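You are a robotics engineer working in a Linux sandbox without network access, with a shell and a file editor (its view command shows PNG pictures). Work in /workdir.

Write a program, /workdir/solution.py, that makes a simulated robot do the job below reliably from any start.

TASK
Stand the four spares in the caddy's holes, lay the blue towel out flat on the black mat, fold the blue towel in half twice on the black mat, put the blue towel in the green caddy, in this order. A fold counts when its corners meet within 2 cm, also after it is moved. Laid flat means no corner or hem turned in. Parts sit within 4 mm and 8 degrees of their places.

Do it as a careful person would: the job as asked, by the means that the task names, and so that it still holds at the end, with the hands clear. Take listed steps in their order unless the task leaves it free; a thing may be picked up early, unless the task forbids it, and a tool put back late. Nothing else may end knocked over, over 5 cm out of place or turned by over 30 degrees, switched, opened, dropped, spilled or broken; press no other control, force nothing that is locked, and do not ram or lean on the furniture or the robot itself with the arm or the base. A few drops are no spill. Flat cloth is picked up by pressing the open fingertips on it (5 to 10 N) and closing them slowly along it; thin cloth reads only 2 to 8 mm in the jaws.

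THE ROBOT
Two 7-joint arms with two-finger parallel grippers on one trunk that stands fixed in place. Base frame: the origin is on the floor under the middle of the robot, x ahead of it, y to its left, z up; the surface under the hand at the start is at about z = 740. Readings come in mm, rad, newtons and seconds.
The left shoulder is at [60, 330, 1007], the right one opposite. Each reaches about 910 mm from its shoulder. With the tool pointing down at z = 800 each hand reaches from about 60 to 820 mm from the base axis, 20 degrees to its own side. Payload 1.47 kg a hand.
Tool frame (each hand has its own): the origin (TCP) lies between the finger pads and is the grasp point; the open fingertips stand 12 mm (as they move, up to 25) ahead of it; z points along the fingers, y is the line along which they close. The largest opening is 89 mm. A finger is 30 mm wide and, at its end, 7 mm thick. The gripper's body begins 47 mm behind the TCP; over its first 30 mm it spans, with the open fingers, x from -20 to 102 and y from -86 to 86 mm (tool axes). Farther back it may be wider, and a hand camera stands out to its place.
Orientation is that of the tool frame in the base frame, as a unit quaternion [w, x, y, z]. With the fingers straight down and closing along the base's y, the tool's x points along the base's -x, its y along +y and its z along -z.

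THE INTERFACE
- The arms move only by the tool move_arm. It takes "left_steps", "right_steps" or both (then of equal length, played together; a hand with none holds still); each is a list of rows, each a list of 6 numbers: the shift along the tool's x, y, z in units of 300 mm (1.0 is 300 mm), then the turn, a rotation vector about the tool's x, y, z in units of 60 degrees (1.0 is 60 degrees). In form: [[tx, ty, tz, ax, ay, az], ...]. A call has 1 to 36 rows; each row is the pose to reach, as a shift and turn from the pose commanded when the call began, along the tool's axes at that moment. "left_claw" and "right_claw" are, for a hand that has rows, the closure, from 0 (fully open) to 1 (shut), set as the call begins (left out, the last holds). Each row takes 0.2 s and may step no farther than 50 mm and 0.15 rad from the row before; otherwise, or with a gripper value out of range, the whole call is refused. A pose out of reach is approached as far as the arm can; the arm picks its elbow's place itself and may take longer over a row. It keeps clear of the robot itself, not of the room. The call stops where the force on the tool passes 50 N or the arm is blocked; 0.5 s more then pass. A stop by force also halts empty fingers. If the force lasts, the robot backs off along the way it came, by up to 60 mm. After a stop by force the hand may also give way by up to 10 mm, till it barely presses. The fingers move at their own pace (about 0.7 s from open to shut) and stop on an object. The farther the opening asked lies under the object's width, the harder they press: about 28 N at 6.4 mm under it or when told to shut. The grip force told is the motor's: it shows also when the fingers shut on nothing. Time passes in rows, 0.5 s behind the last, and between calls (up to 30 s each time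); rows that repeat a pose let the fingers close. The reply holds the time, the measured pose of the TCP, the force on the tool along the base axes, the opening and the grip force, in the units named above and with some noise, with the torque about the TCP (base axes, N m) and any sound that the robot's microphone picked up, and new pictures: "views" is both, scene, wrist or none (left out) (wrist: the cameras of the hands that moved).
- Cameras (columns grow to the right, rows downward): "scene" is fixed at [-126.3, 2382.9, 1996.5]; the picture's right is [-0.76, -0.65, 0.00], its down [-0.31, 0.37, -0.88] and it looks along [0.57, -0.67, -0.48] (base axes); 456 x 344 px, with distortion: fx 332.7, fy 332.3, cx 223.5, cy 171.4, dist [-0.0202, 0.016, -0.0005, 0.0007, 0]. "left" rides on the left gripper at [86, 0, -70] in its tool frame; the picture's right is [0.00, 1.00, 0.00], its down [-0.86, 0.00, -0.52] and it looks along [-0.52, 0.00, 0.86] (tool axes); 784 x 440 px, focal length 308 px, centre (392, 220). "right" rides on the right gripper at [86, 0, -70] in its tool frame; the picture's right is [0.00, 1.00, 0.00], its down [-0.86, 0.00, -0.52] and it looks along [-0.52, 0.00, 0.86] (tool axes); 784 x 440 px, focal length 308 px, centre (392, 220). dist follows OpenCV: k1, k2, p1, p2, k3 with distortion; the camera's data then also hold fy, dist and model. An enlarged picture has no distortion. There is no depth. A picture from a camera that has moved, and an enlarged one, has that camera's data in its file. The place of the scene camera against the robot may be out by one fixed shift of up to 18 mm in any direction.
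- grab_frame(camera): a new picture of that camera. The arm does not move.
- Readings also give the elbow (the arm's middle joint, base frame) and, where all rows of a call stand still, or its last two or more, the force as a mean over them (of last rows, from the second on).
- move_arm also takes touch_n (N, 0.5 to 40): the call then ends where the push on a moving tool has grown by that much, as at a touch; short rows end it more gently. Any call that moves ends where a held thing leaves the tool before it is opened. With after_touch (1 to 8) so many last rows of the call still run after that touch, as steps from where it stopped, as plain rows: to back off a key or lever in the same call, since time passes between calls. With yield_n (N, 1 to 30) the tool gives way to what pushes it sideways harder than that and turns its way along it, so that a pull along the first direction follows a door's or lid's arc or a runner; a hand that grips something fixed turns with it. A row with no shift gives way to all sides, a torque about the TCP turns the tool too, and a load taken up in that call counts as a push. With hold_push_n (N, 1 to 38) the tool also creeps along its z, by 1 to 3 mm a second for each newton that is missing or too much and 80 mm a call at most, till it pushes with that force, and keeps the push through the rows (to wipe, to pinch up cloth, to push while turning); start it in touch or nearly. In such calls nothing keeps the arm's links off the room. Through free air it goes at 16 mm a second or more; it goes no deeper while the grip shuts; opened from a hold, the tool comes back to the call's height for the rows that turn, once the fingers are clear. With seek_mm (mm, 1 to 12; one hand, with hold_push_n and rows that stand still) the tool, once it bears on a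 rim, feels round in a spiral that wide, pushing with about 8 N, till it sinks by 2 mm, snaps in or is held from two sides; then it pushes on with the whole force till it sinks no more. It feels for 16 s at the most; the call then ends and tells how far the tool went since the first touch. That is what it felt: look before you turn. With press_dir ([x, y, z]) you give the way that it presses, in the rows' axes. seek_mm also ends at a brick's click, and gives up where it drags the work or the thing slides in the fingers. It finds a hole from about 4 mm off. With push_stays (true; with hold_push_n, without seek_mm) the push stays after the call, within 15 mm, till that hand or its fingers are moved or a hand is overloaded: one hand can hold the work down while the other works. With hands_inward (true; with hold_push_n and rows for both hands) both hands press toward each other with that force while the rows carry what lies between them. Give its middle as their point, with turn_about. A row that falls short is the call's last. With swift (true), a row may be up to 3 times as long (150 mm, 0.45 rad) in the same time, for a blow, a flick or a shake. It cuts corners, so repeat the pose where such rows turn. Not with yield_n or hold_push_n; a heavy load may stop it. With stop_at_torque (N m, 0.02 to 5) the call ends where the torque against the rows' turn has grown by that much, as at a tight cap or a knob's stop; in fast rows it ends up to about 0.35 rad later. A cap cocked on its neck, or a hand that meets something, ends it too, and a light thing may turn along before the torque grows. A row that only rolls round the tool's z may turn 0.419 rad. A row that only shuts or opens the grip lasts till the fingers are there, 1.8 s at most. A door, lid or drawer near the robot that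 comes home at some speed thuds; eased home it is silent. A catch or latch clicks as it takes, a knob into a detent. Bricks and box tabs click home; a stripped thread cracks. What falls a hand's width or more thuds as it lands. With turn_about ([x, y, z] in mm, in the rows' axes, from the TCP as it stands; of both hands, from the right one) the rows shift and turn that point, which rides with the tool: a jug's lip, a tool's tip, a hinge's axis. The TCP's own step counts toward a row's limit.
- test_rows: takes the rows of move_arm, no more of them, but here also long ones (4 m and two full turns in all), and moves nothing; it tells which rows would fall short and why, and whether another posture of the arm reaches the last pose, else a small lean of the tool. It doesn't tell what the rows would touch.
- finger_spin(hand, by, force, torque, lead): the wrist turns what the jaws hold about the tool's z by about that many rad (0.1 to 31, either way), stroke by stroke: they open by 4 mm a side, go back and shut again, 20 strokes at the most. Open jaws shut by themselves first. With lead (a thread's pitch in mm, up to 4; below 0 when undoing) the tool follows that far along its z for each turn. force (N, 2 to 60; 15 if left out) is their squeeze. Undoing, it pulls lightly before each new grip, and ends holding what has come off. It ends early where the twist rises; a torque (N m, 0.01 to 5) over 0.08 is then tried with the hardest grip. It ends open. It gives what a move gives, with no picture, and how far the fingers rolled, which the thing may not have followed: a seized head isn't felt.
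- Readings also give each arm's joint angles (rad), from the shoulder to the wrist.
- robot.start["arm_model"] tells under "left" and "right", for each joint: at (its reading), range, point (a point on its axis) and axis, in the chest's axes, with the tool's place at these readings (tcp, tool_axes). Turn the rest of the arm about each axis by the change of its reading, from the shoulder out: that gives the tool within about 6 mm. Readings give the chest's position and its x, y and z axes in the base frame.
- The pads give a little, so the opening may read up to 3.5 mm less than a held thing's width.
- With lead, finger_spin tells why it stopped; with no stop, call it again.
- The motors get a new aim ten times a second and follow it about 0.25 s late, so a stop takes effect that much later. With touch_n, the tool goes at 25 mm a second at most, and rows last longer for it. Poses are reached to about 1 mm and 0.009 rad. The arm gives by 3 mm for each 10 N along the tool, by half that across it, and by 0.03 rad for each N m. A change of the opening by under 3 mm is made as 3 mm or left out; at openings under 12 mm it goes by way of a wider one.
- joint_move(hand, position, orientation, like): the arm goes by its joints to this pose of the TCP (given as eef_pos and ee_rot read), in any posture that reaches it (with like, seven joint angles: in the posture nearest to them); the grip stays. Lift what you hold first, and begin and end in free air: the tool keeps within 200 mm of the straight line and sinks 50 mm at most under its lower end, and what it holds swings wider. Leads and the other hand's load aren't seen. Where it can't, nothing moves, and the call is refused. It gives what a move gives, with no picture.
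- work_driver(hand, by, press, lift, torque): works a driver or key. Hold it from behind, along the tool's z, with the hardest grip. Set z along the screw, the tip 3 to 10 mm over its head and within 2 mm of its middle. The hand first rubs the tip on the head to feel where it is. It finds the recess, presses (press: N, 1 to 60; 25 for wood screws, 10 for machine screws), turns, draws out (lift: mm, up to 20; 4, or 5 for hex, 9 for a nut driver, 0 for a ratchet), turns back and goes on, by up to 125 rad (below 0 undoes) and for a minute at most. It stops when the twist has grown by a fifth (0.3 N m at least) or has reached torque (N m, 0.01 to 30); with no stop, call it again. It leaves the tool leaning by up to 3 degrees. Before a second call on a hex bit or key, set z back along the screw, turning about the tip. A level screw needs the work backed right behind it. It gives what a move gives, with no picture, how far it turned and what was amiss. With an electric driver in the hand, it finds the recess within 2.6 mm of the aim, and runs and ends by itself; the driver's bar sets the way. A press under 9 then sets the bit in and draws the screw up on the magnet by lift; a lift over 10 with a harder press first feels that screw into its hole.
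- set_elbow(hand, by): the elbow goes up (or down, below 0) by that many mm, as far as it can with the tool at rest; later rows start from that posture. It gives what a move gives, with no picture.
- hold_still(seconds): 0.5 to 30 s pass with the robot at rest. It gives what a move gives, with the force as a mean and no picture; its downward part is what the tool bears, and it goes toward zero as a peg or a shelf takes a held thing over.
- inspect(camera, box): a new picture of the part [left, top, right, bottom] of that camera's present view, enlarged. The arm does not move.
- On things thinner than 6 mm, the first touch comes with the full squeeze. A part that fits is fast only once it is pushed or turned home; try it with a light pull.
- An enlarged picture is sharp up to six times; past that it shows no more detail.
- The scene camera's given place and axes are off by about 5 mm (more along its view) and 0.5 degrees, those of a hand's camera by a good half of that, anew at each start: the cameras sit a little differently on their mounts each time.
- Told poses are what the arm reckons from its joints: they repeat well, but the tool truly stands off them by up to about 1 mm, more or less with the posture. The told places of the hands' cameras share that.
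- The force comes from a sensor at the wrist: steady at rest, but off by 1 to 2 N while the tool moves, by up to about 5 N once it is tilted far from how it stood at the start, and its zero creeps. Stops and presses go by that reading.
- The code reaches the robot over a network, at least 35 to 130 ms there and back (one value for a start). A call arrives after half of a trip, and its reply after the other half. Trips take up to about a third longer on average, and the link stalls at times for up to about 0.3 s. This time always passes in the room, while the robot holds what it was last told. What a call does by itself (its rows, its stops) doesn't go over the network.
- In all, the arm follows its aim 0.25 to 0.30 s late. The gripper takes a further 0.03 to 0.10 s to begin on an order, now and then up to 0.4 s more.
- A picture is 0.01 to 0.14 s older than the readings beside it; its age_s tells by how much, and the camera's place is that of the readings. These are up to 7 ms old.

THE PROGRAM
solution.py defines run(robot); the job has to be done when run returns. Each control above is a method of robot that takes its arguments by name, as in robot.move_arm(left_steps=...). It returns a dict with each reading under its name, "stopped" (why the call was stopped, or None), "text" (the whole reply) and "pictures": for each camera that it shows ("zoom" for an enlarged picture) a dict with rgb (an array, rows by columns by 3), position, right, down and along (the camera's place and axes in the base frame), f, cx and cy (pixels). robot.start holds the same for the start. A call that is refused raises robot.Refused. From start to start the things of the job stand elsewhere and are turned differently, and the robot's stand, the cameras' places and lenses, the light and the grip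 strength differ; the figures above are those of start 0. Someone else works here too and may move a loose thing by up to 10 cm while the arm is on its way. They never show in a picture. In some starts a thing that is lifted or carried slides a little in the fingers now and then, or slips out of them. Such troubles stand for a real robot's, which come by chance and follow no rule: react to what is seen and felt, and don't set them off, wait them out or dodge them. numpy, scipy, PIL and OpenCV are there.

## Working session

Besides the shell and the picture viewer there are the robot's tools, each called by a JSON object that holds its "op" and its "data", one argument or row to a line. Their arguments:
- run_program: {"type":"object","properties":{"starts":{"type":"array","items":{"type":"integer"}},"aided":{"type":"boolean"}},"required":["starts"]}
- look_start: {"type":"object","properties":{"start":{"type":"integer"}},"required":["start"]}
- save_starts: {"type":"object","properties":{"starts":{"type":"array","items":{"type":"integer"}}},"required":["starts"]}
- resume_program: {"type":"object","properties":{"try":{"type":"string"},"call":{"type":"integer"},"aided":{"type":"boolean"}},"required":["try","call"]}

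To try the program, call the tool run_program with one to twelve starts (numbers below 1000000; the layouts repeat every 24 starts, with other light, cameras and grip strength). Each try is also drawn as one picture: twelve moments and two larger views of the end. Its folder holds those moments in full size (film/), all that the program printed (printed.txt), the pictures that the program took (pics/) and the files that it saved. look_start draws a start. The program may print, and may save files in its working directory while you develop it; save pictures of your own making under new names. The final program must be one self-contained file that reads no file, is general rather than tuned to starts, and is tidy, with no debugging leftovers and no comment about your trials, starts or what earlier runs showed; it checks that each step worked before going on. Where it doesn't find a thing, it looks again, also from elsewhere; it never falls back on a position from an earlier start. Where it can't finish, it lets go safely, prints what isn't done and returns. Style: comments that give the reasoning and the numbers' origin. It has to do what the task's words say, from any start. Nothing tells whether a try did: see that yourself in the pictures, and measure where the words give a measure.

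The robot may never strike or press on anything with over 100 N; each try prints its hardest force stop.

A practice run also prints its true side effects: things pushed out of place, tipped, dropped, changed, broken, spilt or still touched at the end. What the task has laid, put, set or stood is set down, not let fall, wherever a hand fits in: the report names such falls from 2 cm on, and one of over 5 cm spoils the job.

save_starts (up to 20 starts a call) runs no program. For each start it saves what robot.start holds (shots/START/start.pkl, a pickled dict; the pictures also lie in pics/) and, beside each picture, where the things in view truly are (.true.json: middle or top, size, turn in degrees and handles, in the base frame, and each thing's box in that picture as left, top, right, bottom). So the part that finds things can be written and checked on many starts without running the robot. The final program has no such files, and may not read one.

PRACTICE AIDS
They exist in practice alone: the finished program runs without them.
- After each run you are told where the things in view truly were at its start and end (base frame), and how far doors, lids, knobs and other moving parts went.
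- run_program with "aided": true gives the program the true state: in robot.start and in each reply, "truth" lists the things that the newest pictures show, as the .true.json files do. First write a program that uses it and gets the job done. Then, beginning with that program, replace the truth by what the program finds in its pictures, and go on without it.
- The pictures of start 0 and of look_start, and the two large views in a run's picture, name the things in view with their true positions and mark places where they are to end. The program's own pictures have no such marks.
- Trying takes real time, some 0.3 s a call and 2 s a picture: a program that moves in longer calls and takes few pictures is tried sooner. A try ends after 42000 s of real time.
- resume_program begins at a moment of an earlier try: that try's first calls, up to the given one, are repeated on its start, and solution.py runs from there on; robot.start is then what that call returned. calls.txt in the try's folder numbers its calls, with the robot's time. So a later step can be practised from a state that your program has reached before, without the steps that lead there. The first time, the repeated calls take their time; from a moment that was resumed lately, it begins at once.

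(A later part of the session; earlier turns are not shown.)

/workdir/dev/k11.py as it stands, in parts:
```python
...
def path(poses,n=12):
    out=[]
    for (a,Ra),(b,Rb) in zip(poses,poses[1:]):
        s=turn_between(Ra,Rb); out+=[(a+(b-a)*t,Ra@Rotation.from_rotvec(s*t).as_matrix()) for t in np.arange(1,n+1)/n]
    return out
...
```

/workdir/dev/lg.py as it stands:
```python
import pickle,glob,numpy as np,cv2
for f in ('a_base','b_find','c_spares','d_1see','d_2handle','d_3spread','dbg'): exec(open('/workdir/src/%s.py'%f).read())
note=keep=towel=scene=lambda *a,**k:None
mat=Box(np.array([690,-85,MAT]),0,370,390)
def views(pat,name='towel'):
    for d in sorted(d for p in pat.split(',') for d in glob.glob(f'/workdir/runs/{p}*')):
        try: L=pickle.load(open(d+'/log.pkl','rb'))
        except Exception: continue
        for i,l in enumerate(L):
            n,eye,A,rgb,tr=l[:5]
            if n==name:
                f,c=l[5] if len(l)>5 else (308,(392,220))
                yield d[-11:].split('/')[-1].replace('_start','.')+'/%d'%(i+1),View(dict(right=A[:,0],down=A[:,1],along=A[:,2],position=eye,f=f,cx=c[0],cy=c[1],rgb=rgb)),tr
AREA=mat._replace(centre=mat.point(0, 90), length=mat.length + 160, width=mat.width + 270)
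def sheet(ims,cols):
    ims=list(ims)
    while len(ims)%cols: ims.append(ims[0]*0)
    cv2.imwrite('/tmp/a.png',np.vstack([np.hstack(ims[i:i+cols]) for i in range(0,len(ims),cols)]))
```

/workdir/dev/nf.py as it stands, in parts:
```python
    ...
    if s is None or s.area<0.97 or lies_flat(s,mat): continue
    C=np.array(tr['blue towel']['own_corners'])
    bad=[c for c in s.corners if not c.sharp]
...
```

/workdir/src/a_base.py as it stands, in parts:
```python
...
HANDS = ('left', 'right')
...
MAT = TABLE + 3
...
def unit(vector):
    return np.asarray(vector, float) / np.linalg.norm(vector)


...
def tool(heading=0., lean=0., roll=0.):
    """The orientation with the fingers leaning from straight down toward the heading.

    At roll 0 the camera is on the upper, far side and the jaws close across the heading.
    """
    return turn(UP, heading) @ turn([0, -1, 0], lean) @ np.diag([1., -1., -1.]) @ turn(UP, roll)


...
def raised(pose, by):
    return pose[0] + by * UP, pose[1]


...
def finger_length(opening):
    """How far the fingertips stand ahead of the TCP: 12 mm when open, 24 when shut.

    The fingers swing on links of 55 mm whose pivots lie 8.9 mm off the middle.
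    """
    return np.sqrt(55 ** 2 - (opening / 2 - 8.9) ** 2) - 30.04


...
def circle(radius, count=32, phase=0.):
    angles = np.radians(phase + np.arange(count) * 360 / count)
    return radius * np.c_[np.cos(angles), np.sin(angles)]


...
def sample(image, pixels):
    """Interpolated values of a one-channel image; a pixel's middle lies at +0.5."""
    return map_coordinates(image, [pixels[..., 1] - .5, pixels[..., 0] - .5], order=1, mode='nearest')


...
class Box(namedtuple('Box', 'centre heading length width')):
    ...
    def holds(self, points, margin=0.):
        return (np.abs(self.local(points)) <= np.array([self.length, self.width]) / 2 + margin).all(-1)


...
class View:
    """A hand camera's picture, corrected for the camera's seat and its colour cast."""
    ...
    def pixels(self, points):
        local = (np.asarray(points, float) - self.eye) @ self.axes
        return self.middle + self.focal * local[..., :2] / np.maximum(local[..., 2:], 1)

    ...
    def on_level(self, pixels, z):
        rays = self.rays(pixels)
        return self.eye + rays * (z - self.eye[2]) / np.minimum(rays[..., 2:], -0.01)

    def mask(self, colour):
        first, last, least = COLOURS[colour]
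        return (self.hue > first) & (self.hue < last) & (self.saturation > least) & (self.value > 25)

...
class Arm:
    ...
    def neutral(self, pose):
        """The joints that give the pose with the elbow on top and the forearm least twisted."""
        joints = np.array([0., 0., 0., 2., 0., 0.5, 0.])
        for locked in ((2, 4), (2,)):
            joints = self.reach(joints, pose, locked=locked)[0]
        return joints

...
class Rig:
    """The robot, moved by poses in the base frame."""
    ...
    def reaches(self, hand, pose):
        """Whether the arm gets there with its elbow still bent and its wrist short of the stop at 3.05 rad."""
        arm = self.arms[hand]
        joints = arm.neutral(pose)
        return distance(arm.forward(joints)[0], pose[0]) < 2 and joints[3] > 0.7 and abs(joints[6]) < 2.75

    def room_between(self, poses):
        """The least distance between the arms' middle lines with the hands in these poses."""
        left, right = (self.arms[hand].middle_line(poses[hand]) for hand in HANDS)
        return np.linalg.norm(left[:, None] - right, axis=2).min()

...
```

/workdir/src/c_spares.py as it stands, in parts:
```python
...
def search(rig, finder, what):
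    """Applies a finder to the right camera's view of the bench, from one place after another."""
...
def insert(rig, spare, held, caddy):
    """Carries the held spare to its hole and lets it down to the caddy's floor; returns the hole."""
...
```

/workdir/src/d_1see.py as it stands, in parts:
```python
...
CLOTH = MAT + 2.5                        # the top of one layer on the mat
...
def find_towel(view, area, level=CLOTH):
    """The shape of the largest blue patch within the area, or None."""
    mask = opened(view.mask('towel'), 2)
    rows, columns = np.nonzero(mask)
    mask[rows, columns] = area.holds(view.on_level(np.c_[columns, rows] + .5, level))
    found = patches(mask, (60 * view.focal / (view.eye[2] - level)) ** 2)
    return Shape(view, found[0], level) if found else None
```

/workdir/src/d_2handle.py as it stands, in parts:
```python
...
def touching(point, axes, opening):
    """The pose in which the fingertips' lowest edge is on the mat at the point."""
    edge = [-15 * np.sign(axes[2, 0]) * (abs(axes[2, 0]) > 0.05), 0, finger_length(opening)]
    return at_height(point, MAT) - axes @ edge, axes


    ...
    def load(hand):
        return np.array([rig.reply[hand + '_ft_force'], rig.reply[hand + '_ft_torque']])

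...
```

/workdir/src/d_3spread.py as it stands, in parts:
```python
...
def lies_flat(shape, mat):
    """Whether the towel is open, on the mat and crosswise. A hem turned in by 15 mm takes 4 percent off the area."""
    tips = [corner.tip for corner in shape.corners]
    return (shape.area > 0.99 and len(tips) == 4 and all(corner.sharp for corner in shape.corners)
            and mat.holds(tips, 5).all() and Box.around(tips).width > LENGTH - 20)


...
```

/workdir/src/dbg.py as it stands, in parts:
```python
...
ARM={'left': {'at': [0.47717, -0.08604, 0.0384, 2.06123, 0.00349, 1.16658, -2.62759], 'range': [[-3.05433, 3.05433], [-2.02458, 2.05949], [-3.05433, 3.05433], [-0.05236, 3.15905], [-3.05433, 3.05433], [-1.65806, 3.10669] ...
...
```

View /tmp/a.png

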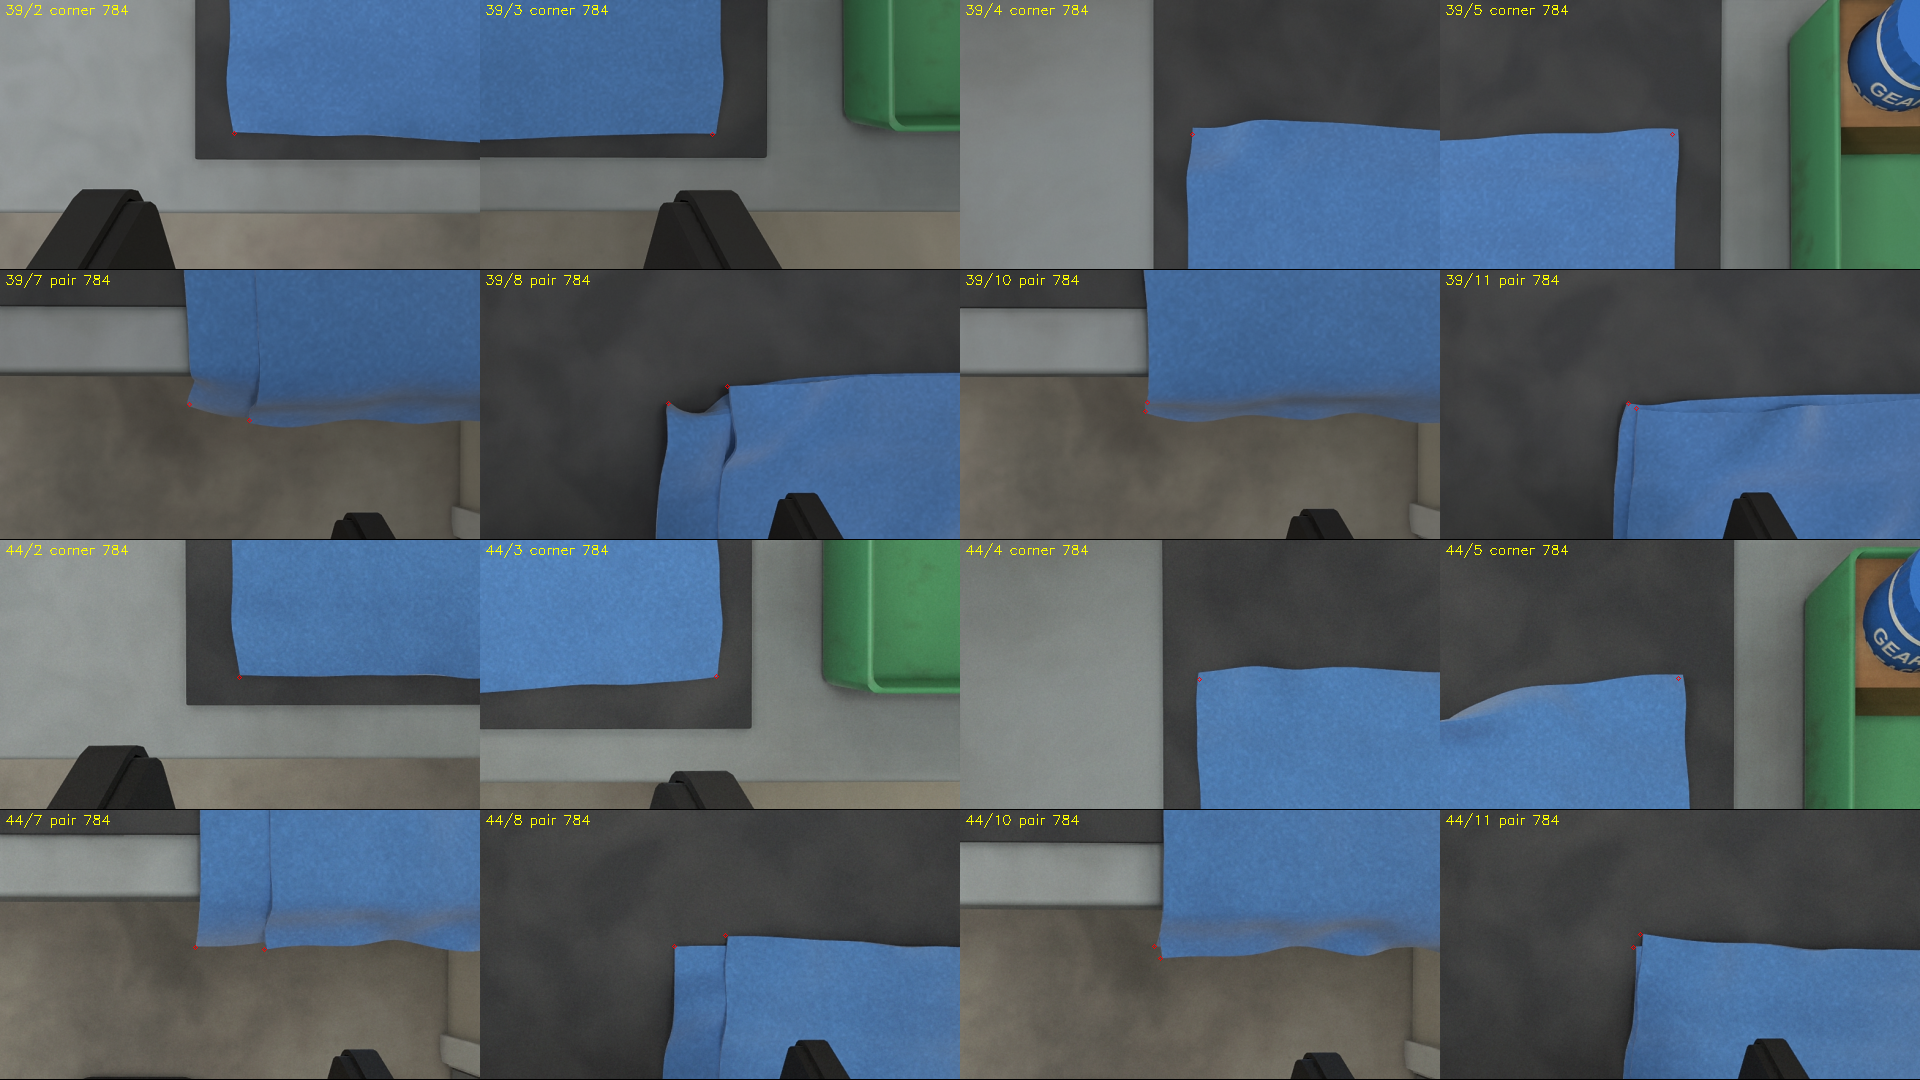

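```bash
cd /workdir/dev && cat > nf2.py <<'E'
import sys
from lg import *
ims=[]
for d in sorted(d for p in sys.argv[1].split(',') for d in glob.glob(f'/workdir/runs/{p}*')):
  try: L=pickle.load(open(d+'/log.pkl','rb'))
  except Exception: continue
  for i,(n,eye,A,rgb,tr,(f,c)) in enumerate(L):
    if n=='close': break
    if n!='towel': continue
    v=View(dict(right=A[:,0],down=A[:,1],along=A[:,2],position=eye,f=f,cx=c[0],cy=c[1],rgb=rgb)); name=d.split('start')[-1]+'/%d'%(i+1)
    s=find_towel(v,AREA)
    if s is None or s.area<0.97: continue
    if lies_flat(s,mat): break
    C=np.array(tr['blue towel']['own_corners'])
    bad=[c for c in s.corners if not c.sharp]
    if not bad: print(name,len(s.corners),mat.holds([c.tip for c in s.corners],5)); continue
    for c in bad:
        g=np.stack(np.meshgrid(np.arange(45,-45,-.5),np.arange(45,-45,-.5),[0],indexing='ij'),-1)[:,:,0]+c.point+25*unit(s.middle-c.point)
        im=sample(v.rgb[...,1],v.pixels(g)); med=np.median(v.rgb[v.mask('towel')][:,1])
        im=cv2.cvtColor(np.clip((im/med-0.45)*290,0,255).astype(np.uint8),cv2.COLOR_GRAY2BGR)
        k=np.linalg.norm(C-c.point,axis=1).argmin(); q=C[k]; u=(g[0,0]-v.on_level(v.pixels(q),CLOTH))*2
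        cv2.circle(im,(int(u[1]),int(u[0])),2,(0,0,255),-1)
        cv2.putText(im,'%s a%d g%d z%d c%d'%(name,c.angle,c.gap,q[2]-743,k),(2,12),0,0.42,(0,255,255)); ims.append(im)
print(len(ims)); sheet(ims[:50],8)
E
python3 nf2.py 090,093
```

```text
18
```

View /tmp/a.png

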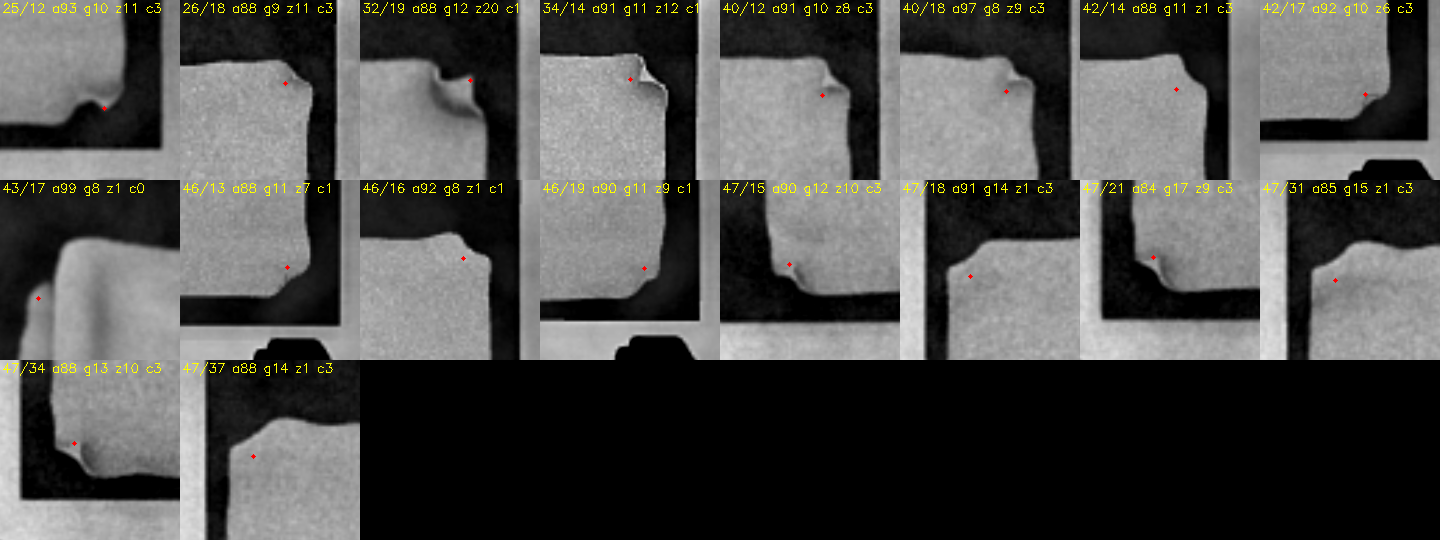

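```bash
cd /workdir/dev && grep -h " level 42" ../runs/090_start2[5-9]/notes.txt | cut -c1-170 | tail -14; cat > kin.py <<'E'
from lg import *
exec(open('../src/d_4fold.py').read())
class R: start=dict(arm_model=ARM); 
R.start['chest position']=ARM['chest']
rig=Rig(R)
E
cat > /tmp/k.py <<'E'
import sys; sys.path.insert(0,'/workdir/dev')
from kin import *
print(finger_length(42))
for y in (60,90,110,130,150):
  for h in (100,200,240):
    P={'right':(np.array([676,y,MAT+h]),tool(0,15)),'left':(np.array([463,y,MAT+h]),tool(0,28))}
    print(y,h,[rig.reaches(k,P[k]) for k in HANDS],int(rig.room_between(P)),rig.arms['right'].neutral(P['right'])[3].round(2))
for y in (-170,-130,-90,-50,0):
  print(y,[int(rig.room_between({'right':(np.array([xr,y,MAT+h]),tool(0,15)),'left':(np.array([xr-213,y,MAT+h]),tool(0,28))})) for xr in (676,735) for h in (30,100,150,240)])
for hand,p,hd in (('left',(775,95),-45),('right',(775,-262),45),('left',(510,95),45),('right',(510,-262),-45)):
    print(hand,p,[rig.reaches(hand,raised(touching(p,tool(hd,l),0),up)) for l in (15,20) for up in (0,60,100)])
E
python3 /tmp/k.py; grep -h "SETBACK\|SHORT" ../runs/09[03]_*/notes.txt | cut -d' ' -f3- | sed 's/[-0-9.]\+/N/g' | cut -c1-110 | sort | uniq -c | sort -rn | head -30
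```

```text
388 #221 level 42 l0.7 r-0.2 l-0.8 r-0.2 l0.0 r-0.2 -0.8 -0.3 [545.2 131.7 765.8] [ 527.5 -180.   768.2]
451 #251 level 42 r-0.3 l0.4 0.0 0.1 [759.6 -81.9 771.2] [529.1 -84.6 772.3]
154 #108 level 42 l0.1 -0.2 [680.9 168.1 766.9]
193 #128 level 42 l0.8 r0.6 l1.0 r-0.4 l-0.8 r-0.3 l-0.5 r-0.4 -2.0 -1.5 [597.2 141.3 764.6] [658.8 -17.  769.8]
241 #151 level 42 l-1.4 r-0.1 l0.9 r-0.0 l-0.4 r-0.0 1.1 0.1 [749.1  26.4 771.1] [ 555.  -139.6  771.8]
287 #172 level 42 l-0.0 r-0.5 0.1 -0.0 [748.9  74.9 770. ] [ 523.3 -195.9  768.5]
333 #194 level 42 l-0.3 r-0.9 l-0.1 r0.4 -0.3 1.0 [585.1  63.6 768.3] [ 730.  -166.8  768.4]
380 #215 level 42 l0.1 r-0.4 -0.0 -0.1 [531.6  69.7 768.4] [ 576.3 -245.8  768.8]
447 #247 level 42 r0.2 l0.6 r-0.1 l-1.1 r-0.1 l-0.4 -0.3 -0.1 [758.8 -80.7 770.8] [529.4 -83.4 771.7]
198 #121 level 42 l-0.2 -0.3 [686.5 161.5 767.2]
238 #142 level 42 l0.9 r-0.5 l0.9 r-0.7 l0.6 r-0.6 l-0.7 r0.7 l0.0 r0.2 -3.8 1.8 [629.7 133.4 767.3] [725.4 -17.8 772.2]
281 #163 level 42 l-0.4 r0.4 -0.0 -0.6 [587.1   2.8 771.2] [ 722.8 -139.7  769. ]
325 #184 level 42 l0.4 r-0.3 -0.0 -0.2 [532.6  89.1 768.4] [ 538.2 -219.3  768.5]
391 #216 level 42 r-0.2 l0.9 r0.1 l-0.7 r0.3 l-0.1 -0.3 -0.3 [754.5 -85.3 770.8] [523.4 -95.8 771.8]
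23.612492952331678
60 100 [np.True_, np.True_] 176 1.14
60 200 [np.True_, np.True_] 159 0.98
60 240 [np.True_, np.True_] 151 0.84
90 100 [np.True_, np.True_] 176 0.98
90 200 [np.True_, np.True_] 158 0.75
90 240 [np.True_, np.False_] 146 0.4
110 100 [np.True_, np.True_] 174 0.83
110 200 [np.True_, np.False_] 153 0.4
110 240 [np.True_, False] 151 0.5
130 100 [np.True_, np.False_] 170 0.56
130 200 [np.True_, False] 159 0.52
130 240 [np.True_, False] 158 0.63
150 100 [np.True_, False] 173 0.56
150 200 [np.True_, False] 162 0.44
150 240 [np.True_, False] 160 0.53
-170 [166, 156, 147, 127, 154, 143, 134, 109]
-130 [170, 161, 152, 133, 157, 147, 138, 115]
-90 [174, 166, 156, 138, 160, 150, 141, 119]
-50 [177, 170, 160, 143, 162, 152, 143, 121]
0 [181, 173, 165, 148, 163, 153, 144, 116]
left (775, 95) [np.True_, np.True_, np.True_, np.True_, np.True_, np.True_]
right (775, -262) [np.True_, np.True_, np.True_, np.True_, np.True_, np.True_]
left (510, 95) [np.True_, np.True_, np.True_, np.True_, np.True_, np.True_]
right (510, -262) [np.True_, np.True_, np.True_, np.True_, np.True_, np.True_]
     34 SETBACK the fold came out N by N mm
     13 SETBACK a move was stopped (stopped in row N (right hand): the held thing left the tool; the commanded pose is
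      7 SETBACK the left hand has no cloth in it
      7 SETBACK the left hand did not reach [N N N]
      6 SETBACKN the left hand did not reach [ N N N]
      6 SETBACK the plug carton did not go into its hole
      6 SETBACK the left hand did not reach [N  N N]
      5 SHORT left [ N N  N] [N, N, N, N, N, N, N] ([(array([ N, N,  N]), [N, N, N, N, N, N, N]), (array([ N, N, N]), 
      5 SETBACK the right hand has no cloth in it
      4 SHORT left [N N N] [N, N, N, N, N, N, N] ([(array([N, N, N]), [N, N, N, N, N, N, N]), (array([N, N, N]), [N, N
      4 SETBACK the right hand did not reach [ N  N N]
      4 SETBACK the grease pot is not between the fingers
      4 SETBACK a move was stopped (stopped in row N (left hand): the held thing left the tool; the commanded pose is 
      3 SETBACKN the left hand did not reach [N  N N]
      2 SHORT right [ N   N N] [N, N, N, N, N, N, N] ([(array([N, N, N]), [N, N, N, N, N, N, N]), (array([ N,   N, N])
      2 SHORT left [ N N   N] [N, N, N, N, N, N, N] ([(array([ N, N ,  N]), [N, N, N, N, N, N, N]), (array([ N, N, N])
      2 SETBACK the left hand did not reach [ N N N]
      2 SETBACK the left hand did not reach [ N  N N]
      2 SETBACK the left hand did not reach [ N   N N]
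      2 SETBACK the hand has only a part of the folded towel
      1 SHORT right [ N   N N] [N, N, N, N, N, N, N] ([(array([N, N , N]), [N, N, N, N, N, N, N]), (array([ N,   N, N]
      1 SHORT right [ N   N N ] [N, N, N, N, N, N, N] ([(array([N , N, N ]), [N, N, N, N, N, N, N]), (array([ N,   N, 
      1 SHORT left [N N N] [N, N, N, N, N, N, N] ([(array([N, N, N]), [N, N, N, N, N, N, N]), (array([N, N , N]), [N, 
      1 SHORT left [N N N] [N, N, N, N, N, N, N] ([(array([N, N, N]), [N, N, N, N, N, N, N]), (array([N,  N, N ]), [N,
      1 SHORT left [N N N] [N, N, N, N, N, N, N] ([(array([N, N, N]), [N, N, N, N, N, N, N]), (array([N , N, N]), [N, 
      1 SHORT left [N N N ] [N, N, N, N, N, N, N] ([(array([N, N, N ]), [N, N, N, N, N, N, N]), (array([N, N, N]), [N,
      1 SHORT left [N N N ] [N, N, N, N, N, N, N] ([(array([N, N, N ]), [N, N, N, N, N, N, N]), (array([N, N, N ]), [N
      1 SHORT left [N N  N] [N, N, N, N, N, N, N] ([(array([N, N , N]), [N, N, N, N, N, N, N]), (array([N, N, N]), [N,
      1 SHORT left [N N  N ] [N, N, N, N, N, N, N] ([(array([N, N , N ]), [N, N, N, N, N, N, N]), (array([N, N , N]), 
      1 SHORT left [N  N N] [N, N, N, N, N, N, N] ([(array([N,  N, N]), [N, N, N, N, N, N, N]), (array([N, N, N]), [N,
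```

```bash
cd /workdir/dev && for f in ../runs/09[03]_*/notes.txt; do grep -B4 "held thing left" $f | grep -v "TOWEL\|^--" | cut -c1-100 | awk -v n=$(echo $f | cut -d/ -f3) '{printf "%s | ", $0} /held thing|SETBACK/{print n}' | sed 's/level[^|]*|//; s/SETBACK a move was stopped//' | cut -c1-260; done; grep -h -B4 "carton did not go" ../runs/09[03]_*/notes.txt | cut -c1-150 | head -40
```

```text
358 #202 area 84.4 82.0 [(93, 2), (98, 0), (89, 4), (78, 4)] real 798.4 | 358 #202 line True 320.4 38 | 368 #207  375 #209  (stopped in row 1 (left hand): the held thing left the tool; the | 090_start24
218 #133 area 69.4 66.0 [(17, 0), (90, 5), (89, 3), (86, 1)] real 378.9 | 218 #133 line False 186.5 0 | 218 #133 line False 359.9 0 | 231 #140  238 #142  (stopped in row 1 (left hand): the held thing left the tool; the | 090_start26
12 #7 SETUP {'mat': [[692.0, -88.0, 743.0], 0.0, 368.0, 388.0], 'shift': {'left': [1.46, -1.98, -0.9 | 12 #8 edge 483.0 | 23 #16 place tube spanner [ 736.5 -234.4  743. ] 0.0 False 0.0 [736.0, -233.0, 778.0] | 27 #19 between tube spanner (array([0.6, 0.4, 0. ]
564 #300 line None 233.7 0 | 564 #300 line None 180.7 0 | 564 #300 line None 167.7 0 | 571 #305  578 #307  (stopped in row 1 (right hand): the held thing left the tool; th | 093_start37
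2626 #1358 line True 262.2 38 | 2626 #1358 line False 261.0 0 | 2626 #1358 line None 347.1 0 | 2637 #1364  2644 #1366  (stopped in row 1 (right hand): the held thing left the tool;  | 093_start37
855 #462 area 41.9 40.0 [(86, 2), (97, 4), (91, 4), (87, 3)] real 2870.7 | 855 #462 line None 290.4 0 | 866 #468  869 #470  (stopped in row 1 (right hand): the held thing left the tool; th | 093_start38
4 #1 ELBOW -421.0 [ 405.8 -222.4 1049. ] | 12 #7 SETUP {'mat': [[691.0, -86.0, 743.0], 0.0, 370.0, 388.0], 'shift': {'left': [0.51, 0.05, -1.11 | 22 #16 place tube spanner [ 703.5 -222.3  743. ] 0.0 False 0.0 [703.0, -223.0, 778.0] | 27 #19 between tube spanne
47 #30 seated tube spanner (array([  0.1,   0.1, -29. ]), 0.0) | 47 #30 swing 30 -287.0 [ 749.8 -458.7  887.2] [ 562.3 -200.  1068.7] | 54 #35 place grease pot [588.2 -29.  743. ] -20.3 False 0.3 [589.0, -27.0, 770.0] | 59 #38 between grease pot (array([-0. , 
85 #58 place plug carton [ 693.2 -189.8  743. ] -28.6 False 0.8 [695.0, -189.0, 780.0] | 89 #61 between plug carton (array([0.3, 0.2, 0. ]), 0.46107134891878737) | 99 #68 first touch plug carton [ 0.5 -0.1 -2.4] 23.9 | 116 #69 seek [ 5.  -0.1 -9.6]  | 120 #70 
124 #74 swing 30 -227.9 [ 562.3 -198.9 1068.9] [ 714.7 -395.9  898.7] | 136 #83 place plug carton [ 699.1 -201.5  755. ] 148.0 True 0.0 [666.0, -183.0, 782.0] | 142 #87 place oil phial [713.1 -97.1 743. ] -5.1 False 0.4 [714.0, -96.0, 785.0] | 146 #90 between 
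163 #102 place oil phial [710.8 -97.6 743. ] -5.0 False 0.4 [712.0, -96.0, 785.0] | 168 #105 between oil phial (array([-0.5,  0.3,  0. ]), 1.8125221231342494) | 173 #108  (stopped in row 4 (right hand): the held thing left the tool; th | 093_start41
713 #396 line None 237.3 0 | 713 #396 line None 182.2 0 | 713 #396 line None 171.8 0 | 723 #402  730 #404  (stopped in row 1 (left hand): the held thing left the tool; the | 093_start41
4 #1 ELBOW -424.0 [ 389.  -250.7 1084.3] | 12 #7 SETUP {'mat': [[687.3, -85.6, 743.0], 0.4, 368.3, 387.1], 'shift': {'left': [2.23, 1.52, -1.11 | 23 #16 place tube spanner [ 607.6 -234.8  743. ] 0.0 False 0.0 [608.0, -235.0, 778.0] | 28 #19 between tube spanne
88 #59 first touch grease pot [ -0.3  -0.2 -27.8] 40.3 | 91 #63 seated grease pot (array([ -0.4,  -1.5, -29. ]), 0.5895395546840876) | 97 #67 place plug carton [ 685.  -195.6  743. ] 61.3 False 0.9 [685.0, -195.0, 780.0] | 101 #70 between plug carton (array([-
133 #92 first touch plug carton [  0.3   0.2 -28.2] 24.0 | 137 #96 seated plug carton (array([ -0.1,  -0.7, -29. ]), 0.3680615838618298) | 143 #100 place oil phial [ 672.9 -121.2  743. ] -20.1 False 0.3 [674.0, -121.0, 785.0] | 148 #103 between oil phial (arra
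321 #194 line True 293.8 38 | 321 #194 line False 240.5 0 | 321 #194 line None 375.8 0 | 334 #201  341 #203  (stopped in row 1 (right hand): the held thing left the tool; th | 093_start43
2588 #1301 line False 265.6 0 | 2588 #1301 line None 331.8 0 | 2588 #1301 line None 324.4 0 | 2600 #1308  2607 #1310  (stopped in row 1 (left hand): the held thing left the tool; t | 093_start44
100 #68 between plug carton (array([-0.5,  0.1,  0. ]), 0.37212681175118223)
103 #70 swing 60 -306.2 [ 735.9 -152.8  912.4] [ 733.4 -434.6  873.1]
113 #77 first touch plug carton [ 0.  -0.3 -2.4] 24.1
130 #78 seek [ -0.2  -1.2 -11. ] 
138 #82 SETBACK the plug carton did not go into its hole
--
87 #56 between plug carton (array([0.2, 0.3, 0. ]), 0.6364280290497638)
90 #58 swing 60 -305.9 [ 651.9 -208.5  912.5] [ 733.3 -434.8  872.5]
100 #65 first touch plug carton [ 0.9  0.5 -2.1] 24.1
118 #66 seek [ 2.2 -0.6 -9.7] 
125 #70 SETBACK the plug carton did not go into its hole
--
94 #56 between plug carton (array([-0. , -0.1,  0. ]), 0.3510671069488109)
97 #58 swing 30 -326.8 [ 663.3 -193.9  913.3] [ 733.4 -434.9  873.6]
106 #64 first touch plug carton [ 0.7  0.  -2.4] 24.0
123 #65 seek [  2.6   1.6 -11.5] 
130 #69 SETBACK the plug carton did not go into its hole
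--
76 #55 between plug carton (array([-0.5,  0.5,  0. ]), 0.5746395234971847)
78 #57 swing 60 -286.9 [ 733.2 -154.6  912.3] [ 734.3 -433.4  872.9]
87 #64 first touch plug carton [-0.2 -0.4 -2.6] 24.0
105 #65 seek [ -2.8  -1.2 -11. ] 
112 #69 SETBACK the plug carton did not go into its hole
--
77 #55 between plug carton (array([-1.2,  0.1,  0. ]), 0.50237947073568)
80 #57 swing 30 -319.0 [ 632.7 -206.6  912.3] [ 736.  -434.3  872. ]
88 #63 first touch plug carton [ 0.6 -0.2 -2. ] 23.9
106 #64 seek [ 0.9  1.5 -5.7] 
113 #68 SETBACK the plug carton did not go into its hole
125 #78 place plug carton [ 638.8 -210.7  743. ] 1.3 False 0.9 [639.0, -211.0, 780.0]
129 #81 between plug carton (array([-0.9, -0.1,  0. ]), 0.548606848444137)
140 #88 first touch plug carton [ 0.9  0.6 -1.8] 23.9
157 #89 seek [-1.7 -0.1 -6.1] 
165 #93 SETBACK the plug carton did not go into its hole
```

```bash
cd /workdir/dev && cat > sp.py <<'E'
import glob,re,sys,numpy as np
from collections import Counter
C=Counter()
for d in sorted(d for p in sys.argv[1].split(',') for d in glob.glob('../runs/%s*'%p)):
    try: L=open(d+'/notes.txt').read().split('\n')
    except: continue
    for i,l in enumerate(L):
        if 'first touch' in l:
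            n=l.split()[5]; z=float(re.search(r'\[(.*)\]',l).group(1).split()[2])
            r='in' if z<-20 else 'rim'
            if 'seek' in L[i+1]: r='seek ok' if float(re.search(r'\[(.*?)\]',L[i+1]).group(1).split()[2])<-14 else 'seek bad'
            C[n,r]+=1
            if r!='in' and len(sys.argv)>2: print(d[8:],[x.split(' ',2)[2][:95] for x in L[i-3:i+2] if 'swing' not in x and 'seated' not in x])
print(sorted(C.items()))
E
python3 sp.py 07,08,09; python3 sp.py 090,093 v | cut -c1-330; cat ../runs/093_start41/printed.txt | head; ls ../runs/093_start41; python3 -c "
import json;d=json.load(open('/workdir/shots/0/pics/000_scene.true.json'));print(str(d)[:2500])" 2>/dev/null || ls /workdir/shots | head
```

```text
[(('carton', 'in'), 28), (('carton', 'seek bad'), 11), (('carton', 'seek ok'), 15), (('phial', 'in'), 40), (('phial', 'seek ok'), 4), (('pot', 'in'), 36), (('pot', 'seek ok'), 8), (('spanner', 'in'), 40), (('spanner', 'seek ok'), 4)]
090_start26 ['place plug carton [ 682.3 -198.5  743. ] -24.4 False 0.7 [683.0, -198.0, 780.0]', 'between plug carton (array([-0.1,  0.4,  0. ]), 0.4525867568429953)', 'first touch plug carton [ 0.4  0.2 -2.4] 23.6', 'seek [  0.2   1.  -30.3]  it sank and bears again, or is held from two sides; the commanded pos']
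090_start27 ['place plug carton [ 743.  -152.7  743. ] 3.7 False 1.0 [743.0, -152.0, 780.0]', 'between plug carton (array([-0.5,  0.1,  0. ]), 0.37212681175118223)', 'first touch plug carton [ 0.  -0.3 -2.4] 24.1', 'seek [ -0.2  -1.2 -11. ] ']
090_start29 ['place grease pot [641.  -33.2 743. ] -19.9 False 0.3 [641.0, -32.0, 770.0]', 'between grease pot (array([0.2, 0.5, 0. ]), 0.17835254723286054)', 'first touch grease pot [-0.1  0.2 -4. ] 40.7', 'seek [ -1.9  -0.5 -27.8]  it sank and bears again, or is held from two sides; the commanded pos']
090_start29 ['place plug carton [ 657.3 -211.3  743. ] 57.1 False 0.9 [659.0, -211.0, 780.0]', 'between plug carton (array([0.2, 0.3, 0. ]), 0.6364280290497638)', 'first touch plug carton [ 0.9  0.5 -2.1] 24.1', 'seek [ 2.2 -0.6 -9.7] ']
090_start31 ['place plug carton [ 669.7 -170.8  743. ] -27.1 False 0.9 [671.0, -171.0, 780.0]', 'between plug carton (array([-0.3,  0.1,  0. ]), 0.7378459955605879)', 'first touch plug carton [ 0.3 -0.9  0.4] 24.0', 'seek [  0.4  -0.1 -27.2]  it sank and bears again, or is held from two sides; the commanded pos']
090_start33 ['place grease pot [623.7 -60.4 743. ] -20.0 False 0.3 [625.0, -60.0, 770.0]', 'between grease pot (array([-0.1,  0.4,  0. ]), 0.21513574339768843)', 'first touch grease pot [ 0.2  0.  -4.3] 40.7', 'seek [ -1.6   1.6 -28.2] ']
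090_start33 ['place plug carton [ 747.8 -151.7  743. ] -38.7 False 1.0 [749.0, -152.0, 780.0]', 'between plug carton (array([ 1.4, -1.6,  0. ]), 0.6112397317200842)', 'first touch plug carton [ 0.5 -0.2 -2.4] 24.0', 'seek [  1.1   0.9 -28.2]  it sank and bears again, or is held from two sides; the commanded pos']
090_start34 ['place tube spanner [ 817.9 -239.4  754. ] 176.0 True 0.0 [783.0, -236.0, 754.0]', 'place tube spanner [ 572.8 -157.7  743. ] 0.0 False 0.0 [572.0, -156.0, 778.0]', 'between tube spanner (array([-0.1,  0.7,  0. ]), 0.0)', 'first touch tube spanner [ 0.7 -0.5 -3.6] 21.6', 'seek [  1.4   0.8 -32.9] ']
090_start35 ['place grease pot [676.8 -51.2 743. ] 47.9 False 0.2 [678.0, -50.0, 770.0]', 'between grease pot (array([0.4, 0.4, 0. ]), 0.1945693734190147)', 'first touch grease pot [ 0.5 -0.1 -4. ] 40.8', 'seek [ -1.5  -0.6 -28.6] ']
090_start35 ['place plug carton [ 669.  -191.5  743. ] 23.4 False 0.7 [670.0, -190.0, 780.0]', 'between plug carton (array([-0. , -0.1,  0. ]), 0.3510671069488109)', 'first touch plug carton [ 0.7  0.  -2.4] 24.0', 'seek [  2.6   1.6 -11.5] ']
093_start36 ['place plug carton [ 729.8 -109.2  743. ] 11.7 False 0.7 [730.0, -109.0, 780.0]', 'between plug carton (array([ 0.2, -0.4,  0. ]), 0.4694999789458301)', 'first touch plug carton [-0.1  0.2 -3. ] 24.0', 'seek [ -0.5  -0.6 -32.9] ']
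093_start37 ['place plug carton [ 739.5 -155.7  743. ] -10.0 False 1.4 [740.0, -156.0, 780.0]', 'between plug carton (array([-0.5,  0.5,  0. ]), 0.5746395234971847)', 'first touch plug carton [-0.2 -0.4 -2.6] 24.0', 'seek [ -2.8  -1.2 -11. ] ']
093_start37 ['SETBACK the plug carton did not go into its hole', 'place plug carton [ 735.5 -160.   743. ] -12.2 False 1.1 [736.0, -161.0, 780.0]', 'between plug carton (array([-0.4,  0.4,  0. ]), 0.5090726520434374)', 'first touch plug carton [ 0.6  0.1 -2.5] 24.0', 'seek [  4.3  -0.2 -37.7] ']
093_start39 ['SETBACK the grease pot is not between the fingers', 'place grease pot [669.7  27.6 743. ] 64.9 False 0.3 [670.0, 28.0, 770.0]', 'between grease pot (array([-0.5,  0.1,  0. ]), 0.35287105505063193)', 'first touch grease pot [ 0.3  0.3 -4.1] 40.8', 'seek [ -4.    1.4 -28.2] ']
093_start40 ['place plug carton [ 686.7 -224.8  743. ] 7.3 False 0.7 [687.0, -224.0, 780.0]', 'between plug carton (array([-0.9, -0.2,  0. ]), 0.5296681531410754)', 'first touch plug carton [ 0.2 -0.7 -2.2] 24.0', 'seek [  0.1   0.7 -30.7]  it sank and bears again, or is held from two sides; the commanded pos']
093_start41 ['place grease pot [ 652.2 -202.8  763.5] 180.0 True 0.0 [624.0, -202.0, 763.0]', 'place plug carton [ 693.2 -189.8  743. ] -28.6 False 0.8 [695.0, -189.0, 780.0]', 'between plug carton (array([0.3, 0.2, 0. ]), 0.46107134891878737)', 'first touch plug carton [ 0.5 -0.1 -2.4] 23.9', 'seek [ 5.  -0.1 -9.6] ']
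093_start44 ['place plug carton [ 742.8 -187.1  743. ] 28.5 False 0.8 [743.0, -186.0, 780.0]', 'between plug carton (array([-0.3, -0.3,  0. ]), 0.4364840490099179)', 'first touch plug carton [ 0.3  0.4 -2. ] 24.0', 'seek [  0.8   1.8 -31.3] ']
093_start45 ['place plug carton [ 638.7 -207.   743. ] -2.7 False 1.0 [639.0, -207.0, 780.0]', 'between plug carton (array([-1.2,  0.1,  0. ]), 0.50237947073568)', 'first touch plug carton [ 0.6 -0.2 -2. ] 23.9', 'seek [ 0.9  1.5 -5.7] ']
093_start45 ['SETBACK the plug carton did not go into its hole', 'place plug carton [ 638.8 -210.7  743. ] 1.3 False 0.9 [639.0, -211.0, 780.0]', 'between plug carton (array([-0.9, -0.1,  0. ]), 0.548606848444137)', 'first touch plug carton [ 0.9  0.6 -1.8] 23.9', 'seek [-1.7 -0.1 -6.1] ']
093_start46 ['place plug carton [ 648.1 -165.   743. ] 63.6 False 0.6 [649.0, -165.0, 780.0]', 'between plug carton (array([0.2, 0.5, 0. ]), 0.6380024327906609)', 'first touch plug carton [ 1.3 -0.  -1.8] 23.6', 'seek [  0.6   1.1 -29.4]  it sank and bears again, or is held from two sides; the commanded pos']
093_start47 ['place grease pot [604.5 -61.2 743. ] 40.1 False 0.3 [605.0, -60.0, 770.0]', 'between grease pot (array([-0.1,  0.6,  0. ]), 0.2405960943494883)', 'first touch grease pot [ 0.3 -0.4 -3.2] 40.5', 'seek [ -4.9  -0.5 -28.7] ']
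093_start47 ['place plug carton [ 679.5 -191.2  743. ] 64.2 False 0.8 [679.0, -190.0, 780.0]', 'between plug carton (array([-0.6, -0.4,  0. ]), 0.4904095999928359)', 'first touch plug carton [ 0.7  0.5 -2.5] 24.1', 'seek [  0.2   0.8 -29.7]  it sank and bears again, or is held from two sides; the commanded pos']
[(('carton', 'in'), 15), (('carton', 'seek bad'), 7), (('carton', 'seek ok'), 9), (('phial', 'in'), 24), (('pot', 'in'), 19), (('pot', 'seek ok'), 5), (('spanner', 'in'), 23), (('spanner', 'seek ok'), 1)]
Trying again: a move was stopped (stopped in row 7 (right hand): the held thing left the tool; the commanded pose is now the measured one).
Trying again: a move was stopped (stopped in row 14 (right hand): the held thing left the tool; the commanded pose is now the measured one).
Trying again: a move was stopped (stopped in row 3 (right hand): the held thing left the tool; the commanded pose is now the measured one).
Trying again: a move was stopped (stopped in row 4 (right hand): the held thing left the tool; the commanded pose is now the measured one).
Trying again: the fold came out 257 by 191 mm.
Trying again: a move was stopped (stopped in row 1 (left hand): the held thing left the tool; the commanded pose is now the measured one).
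The job is done.
1102 [23, 30, 55, 60, 48, 91, 105, 52, 50, 47, 55, 91, 105] ['fold1 39/37', 'fold1 15/14', 'fold2 25/18', 'in 25/19', 'in 19/15']
1102 real 2846.9
calls.txt
film
film.png
log.pkl
notes.txt
pics
printed.txt
solution.py
top001.png
top002.png
top003.png
top004.png
top005.png
top006.png
top007.png
top008.png
top009.png
top010.png
top011.png
top012.png
top013.png
top014.png
top015.png
top016.png
top017.png
top018.png
top019.png
top020.png
top021.png
top022.png
top023.png
top024.png
top025.png
top026.png
top027.png
top028.png
top029.png
top030.png
top031.png
top032.png
top033.png
top034.png
top035.png
top036.png
top037.png
{'time_s': 0.0, 'things': [{'name': 'grease pot', 'centre': [671.0, -43.0, 770.0], 'size': [41.0, 41.0, 54.0], 'yaw': -97.0, 'tilt': 0, 'foot_top_z': [743.0, 797.0], 'box': [341, 160, 348, 168]}, {'name': 'oil phial', 'centre': [623.0, -106.0, 785.0], 'size': [32.0, 32.0, 84.0], 'yaw': -69.0, 'tilt': 0, 'foot_top_z': [743.0, 827.0], 'box': [351, 157, 356, 166]}, {'name': 'plug carton', 'centre': [727.0, -104.0, 780.0], 'size': [24.0, 24.0, 75.0], 'yaw': -80.0, 'tilt': 0, 'foot_top_z': [743.0, 818.0], 'box': [338, 153, 343, 163]}, {'name': 'tube spanner', 'centre': [583.0, -192.0, 778.0], 'size': [22.0, 22.0, 70.0], 'yaw': -89.0, 'tilt': 0, 'foot_top_z': [743.0, 813.0], 'box': [360, 156, 364, 164]}, {'name': 'blue towel', 'centre': [727.0, 218.0, 759.0], 'corners': [[702.0, 298.0, 767.0], [673.0, 145.0, 742.0], [753.0, 146.0, 757.0], [830.0, 277.0, 741.0]], 'top_z': 798.0, 'own_corners': [[699.0, 221.0, 741.0], [672.0, 152.0, 765.0], [665.0, 182.0, 772.0], [830.0, 277.0, 741.0]], 'lies_open': 0.23, 'box': [313, 169, 335, 180]}, {'name': 'black mat', 'top': [690.0, -85.0, 743.0], 'size': [390.0, 370.0], 'yaw': -90.0}, {'name': 'green caddy', 'top':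 [648.0, -405.0, 744.0], 'size': [178.0, 236.0], 'yaw': -90.0}, {'name': 'green caddy', 'centre': [675.0, -405.0, 757.0], 'size': [186.0, 300.0, 34.0], 'yaw': -90.0, 'tilt': 0, 'foot_top_z': [740.0, 774.0], 'box': [339, 142, 381, 161]}]}
```

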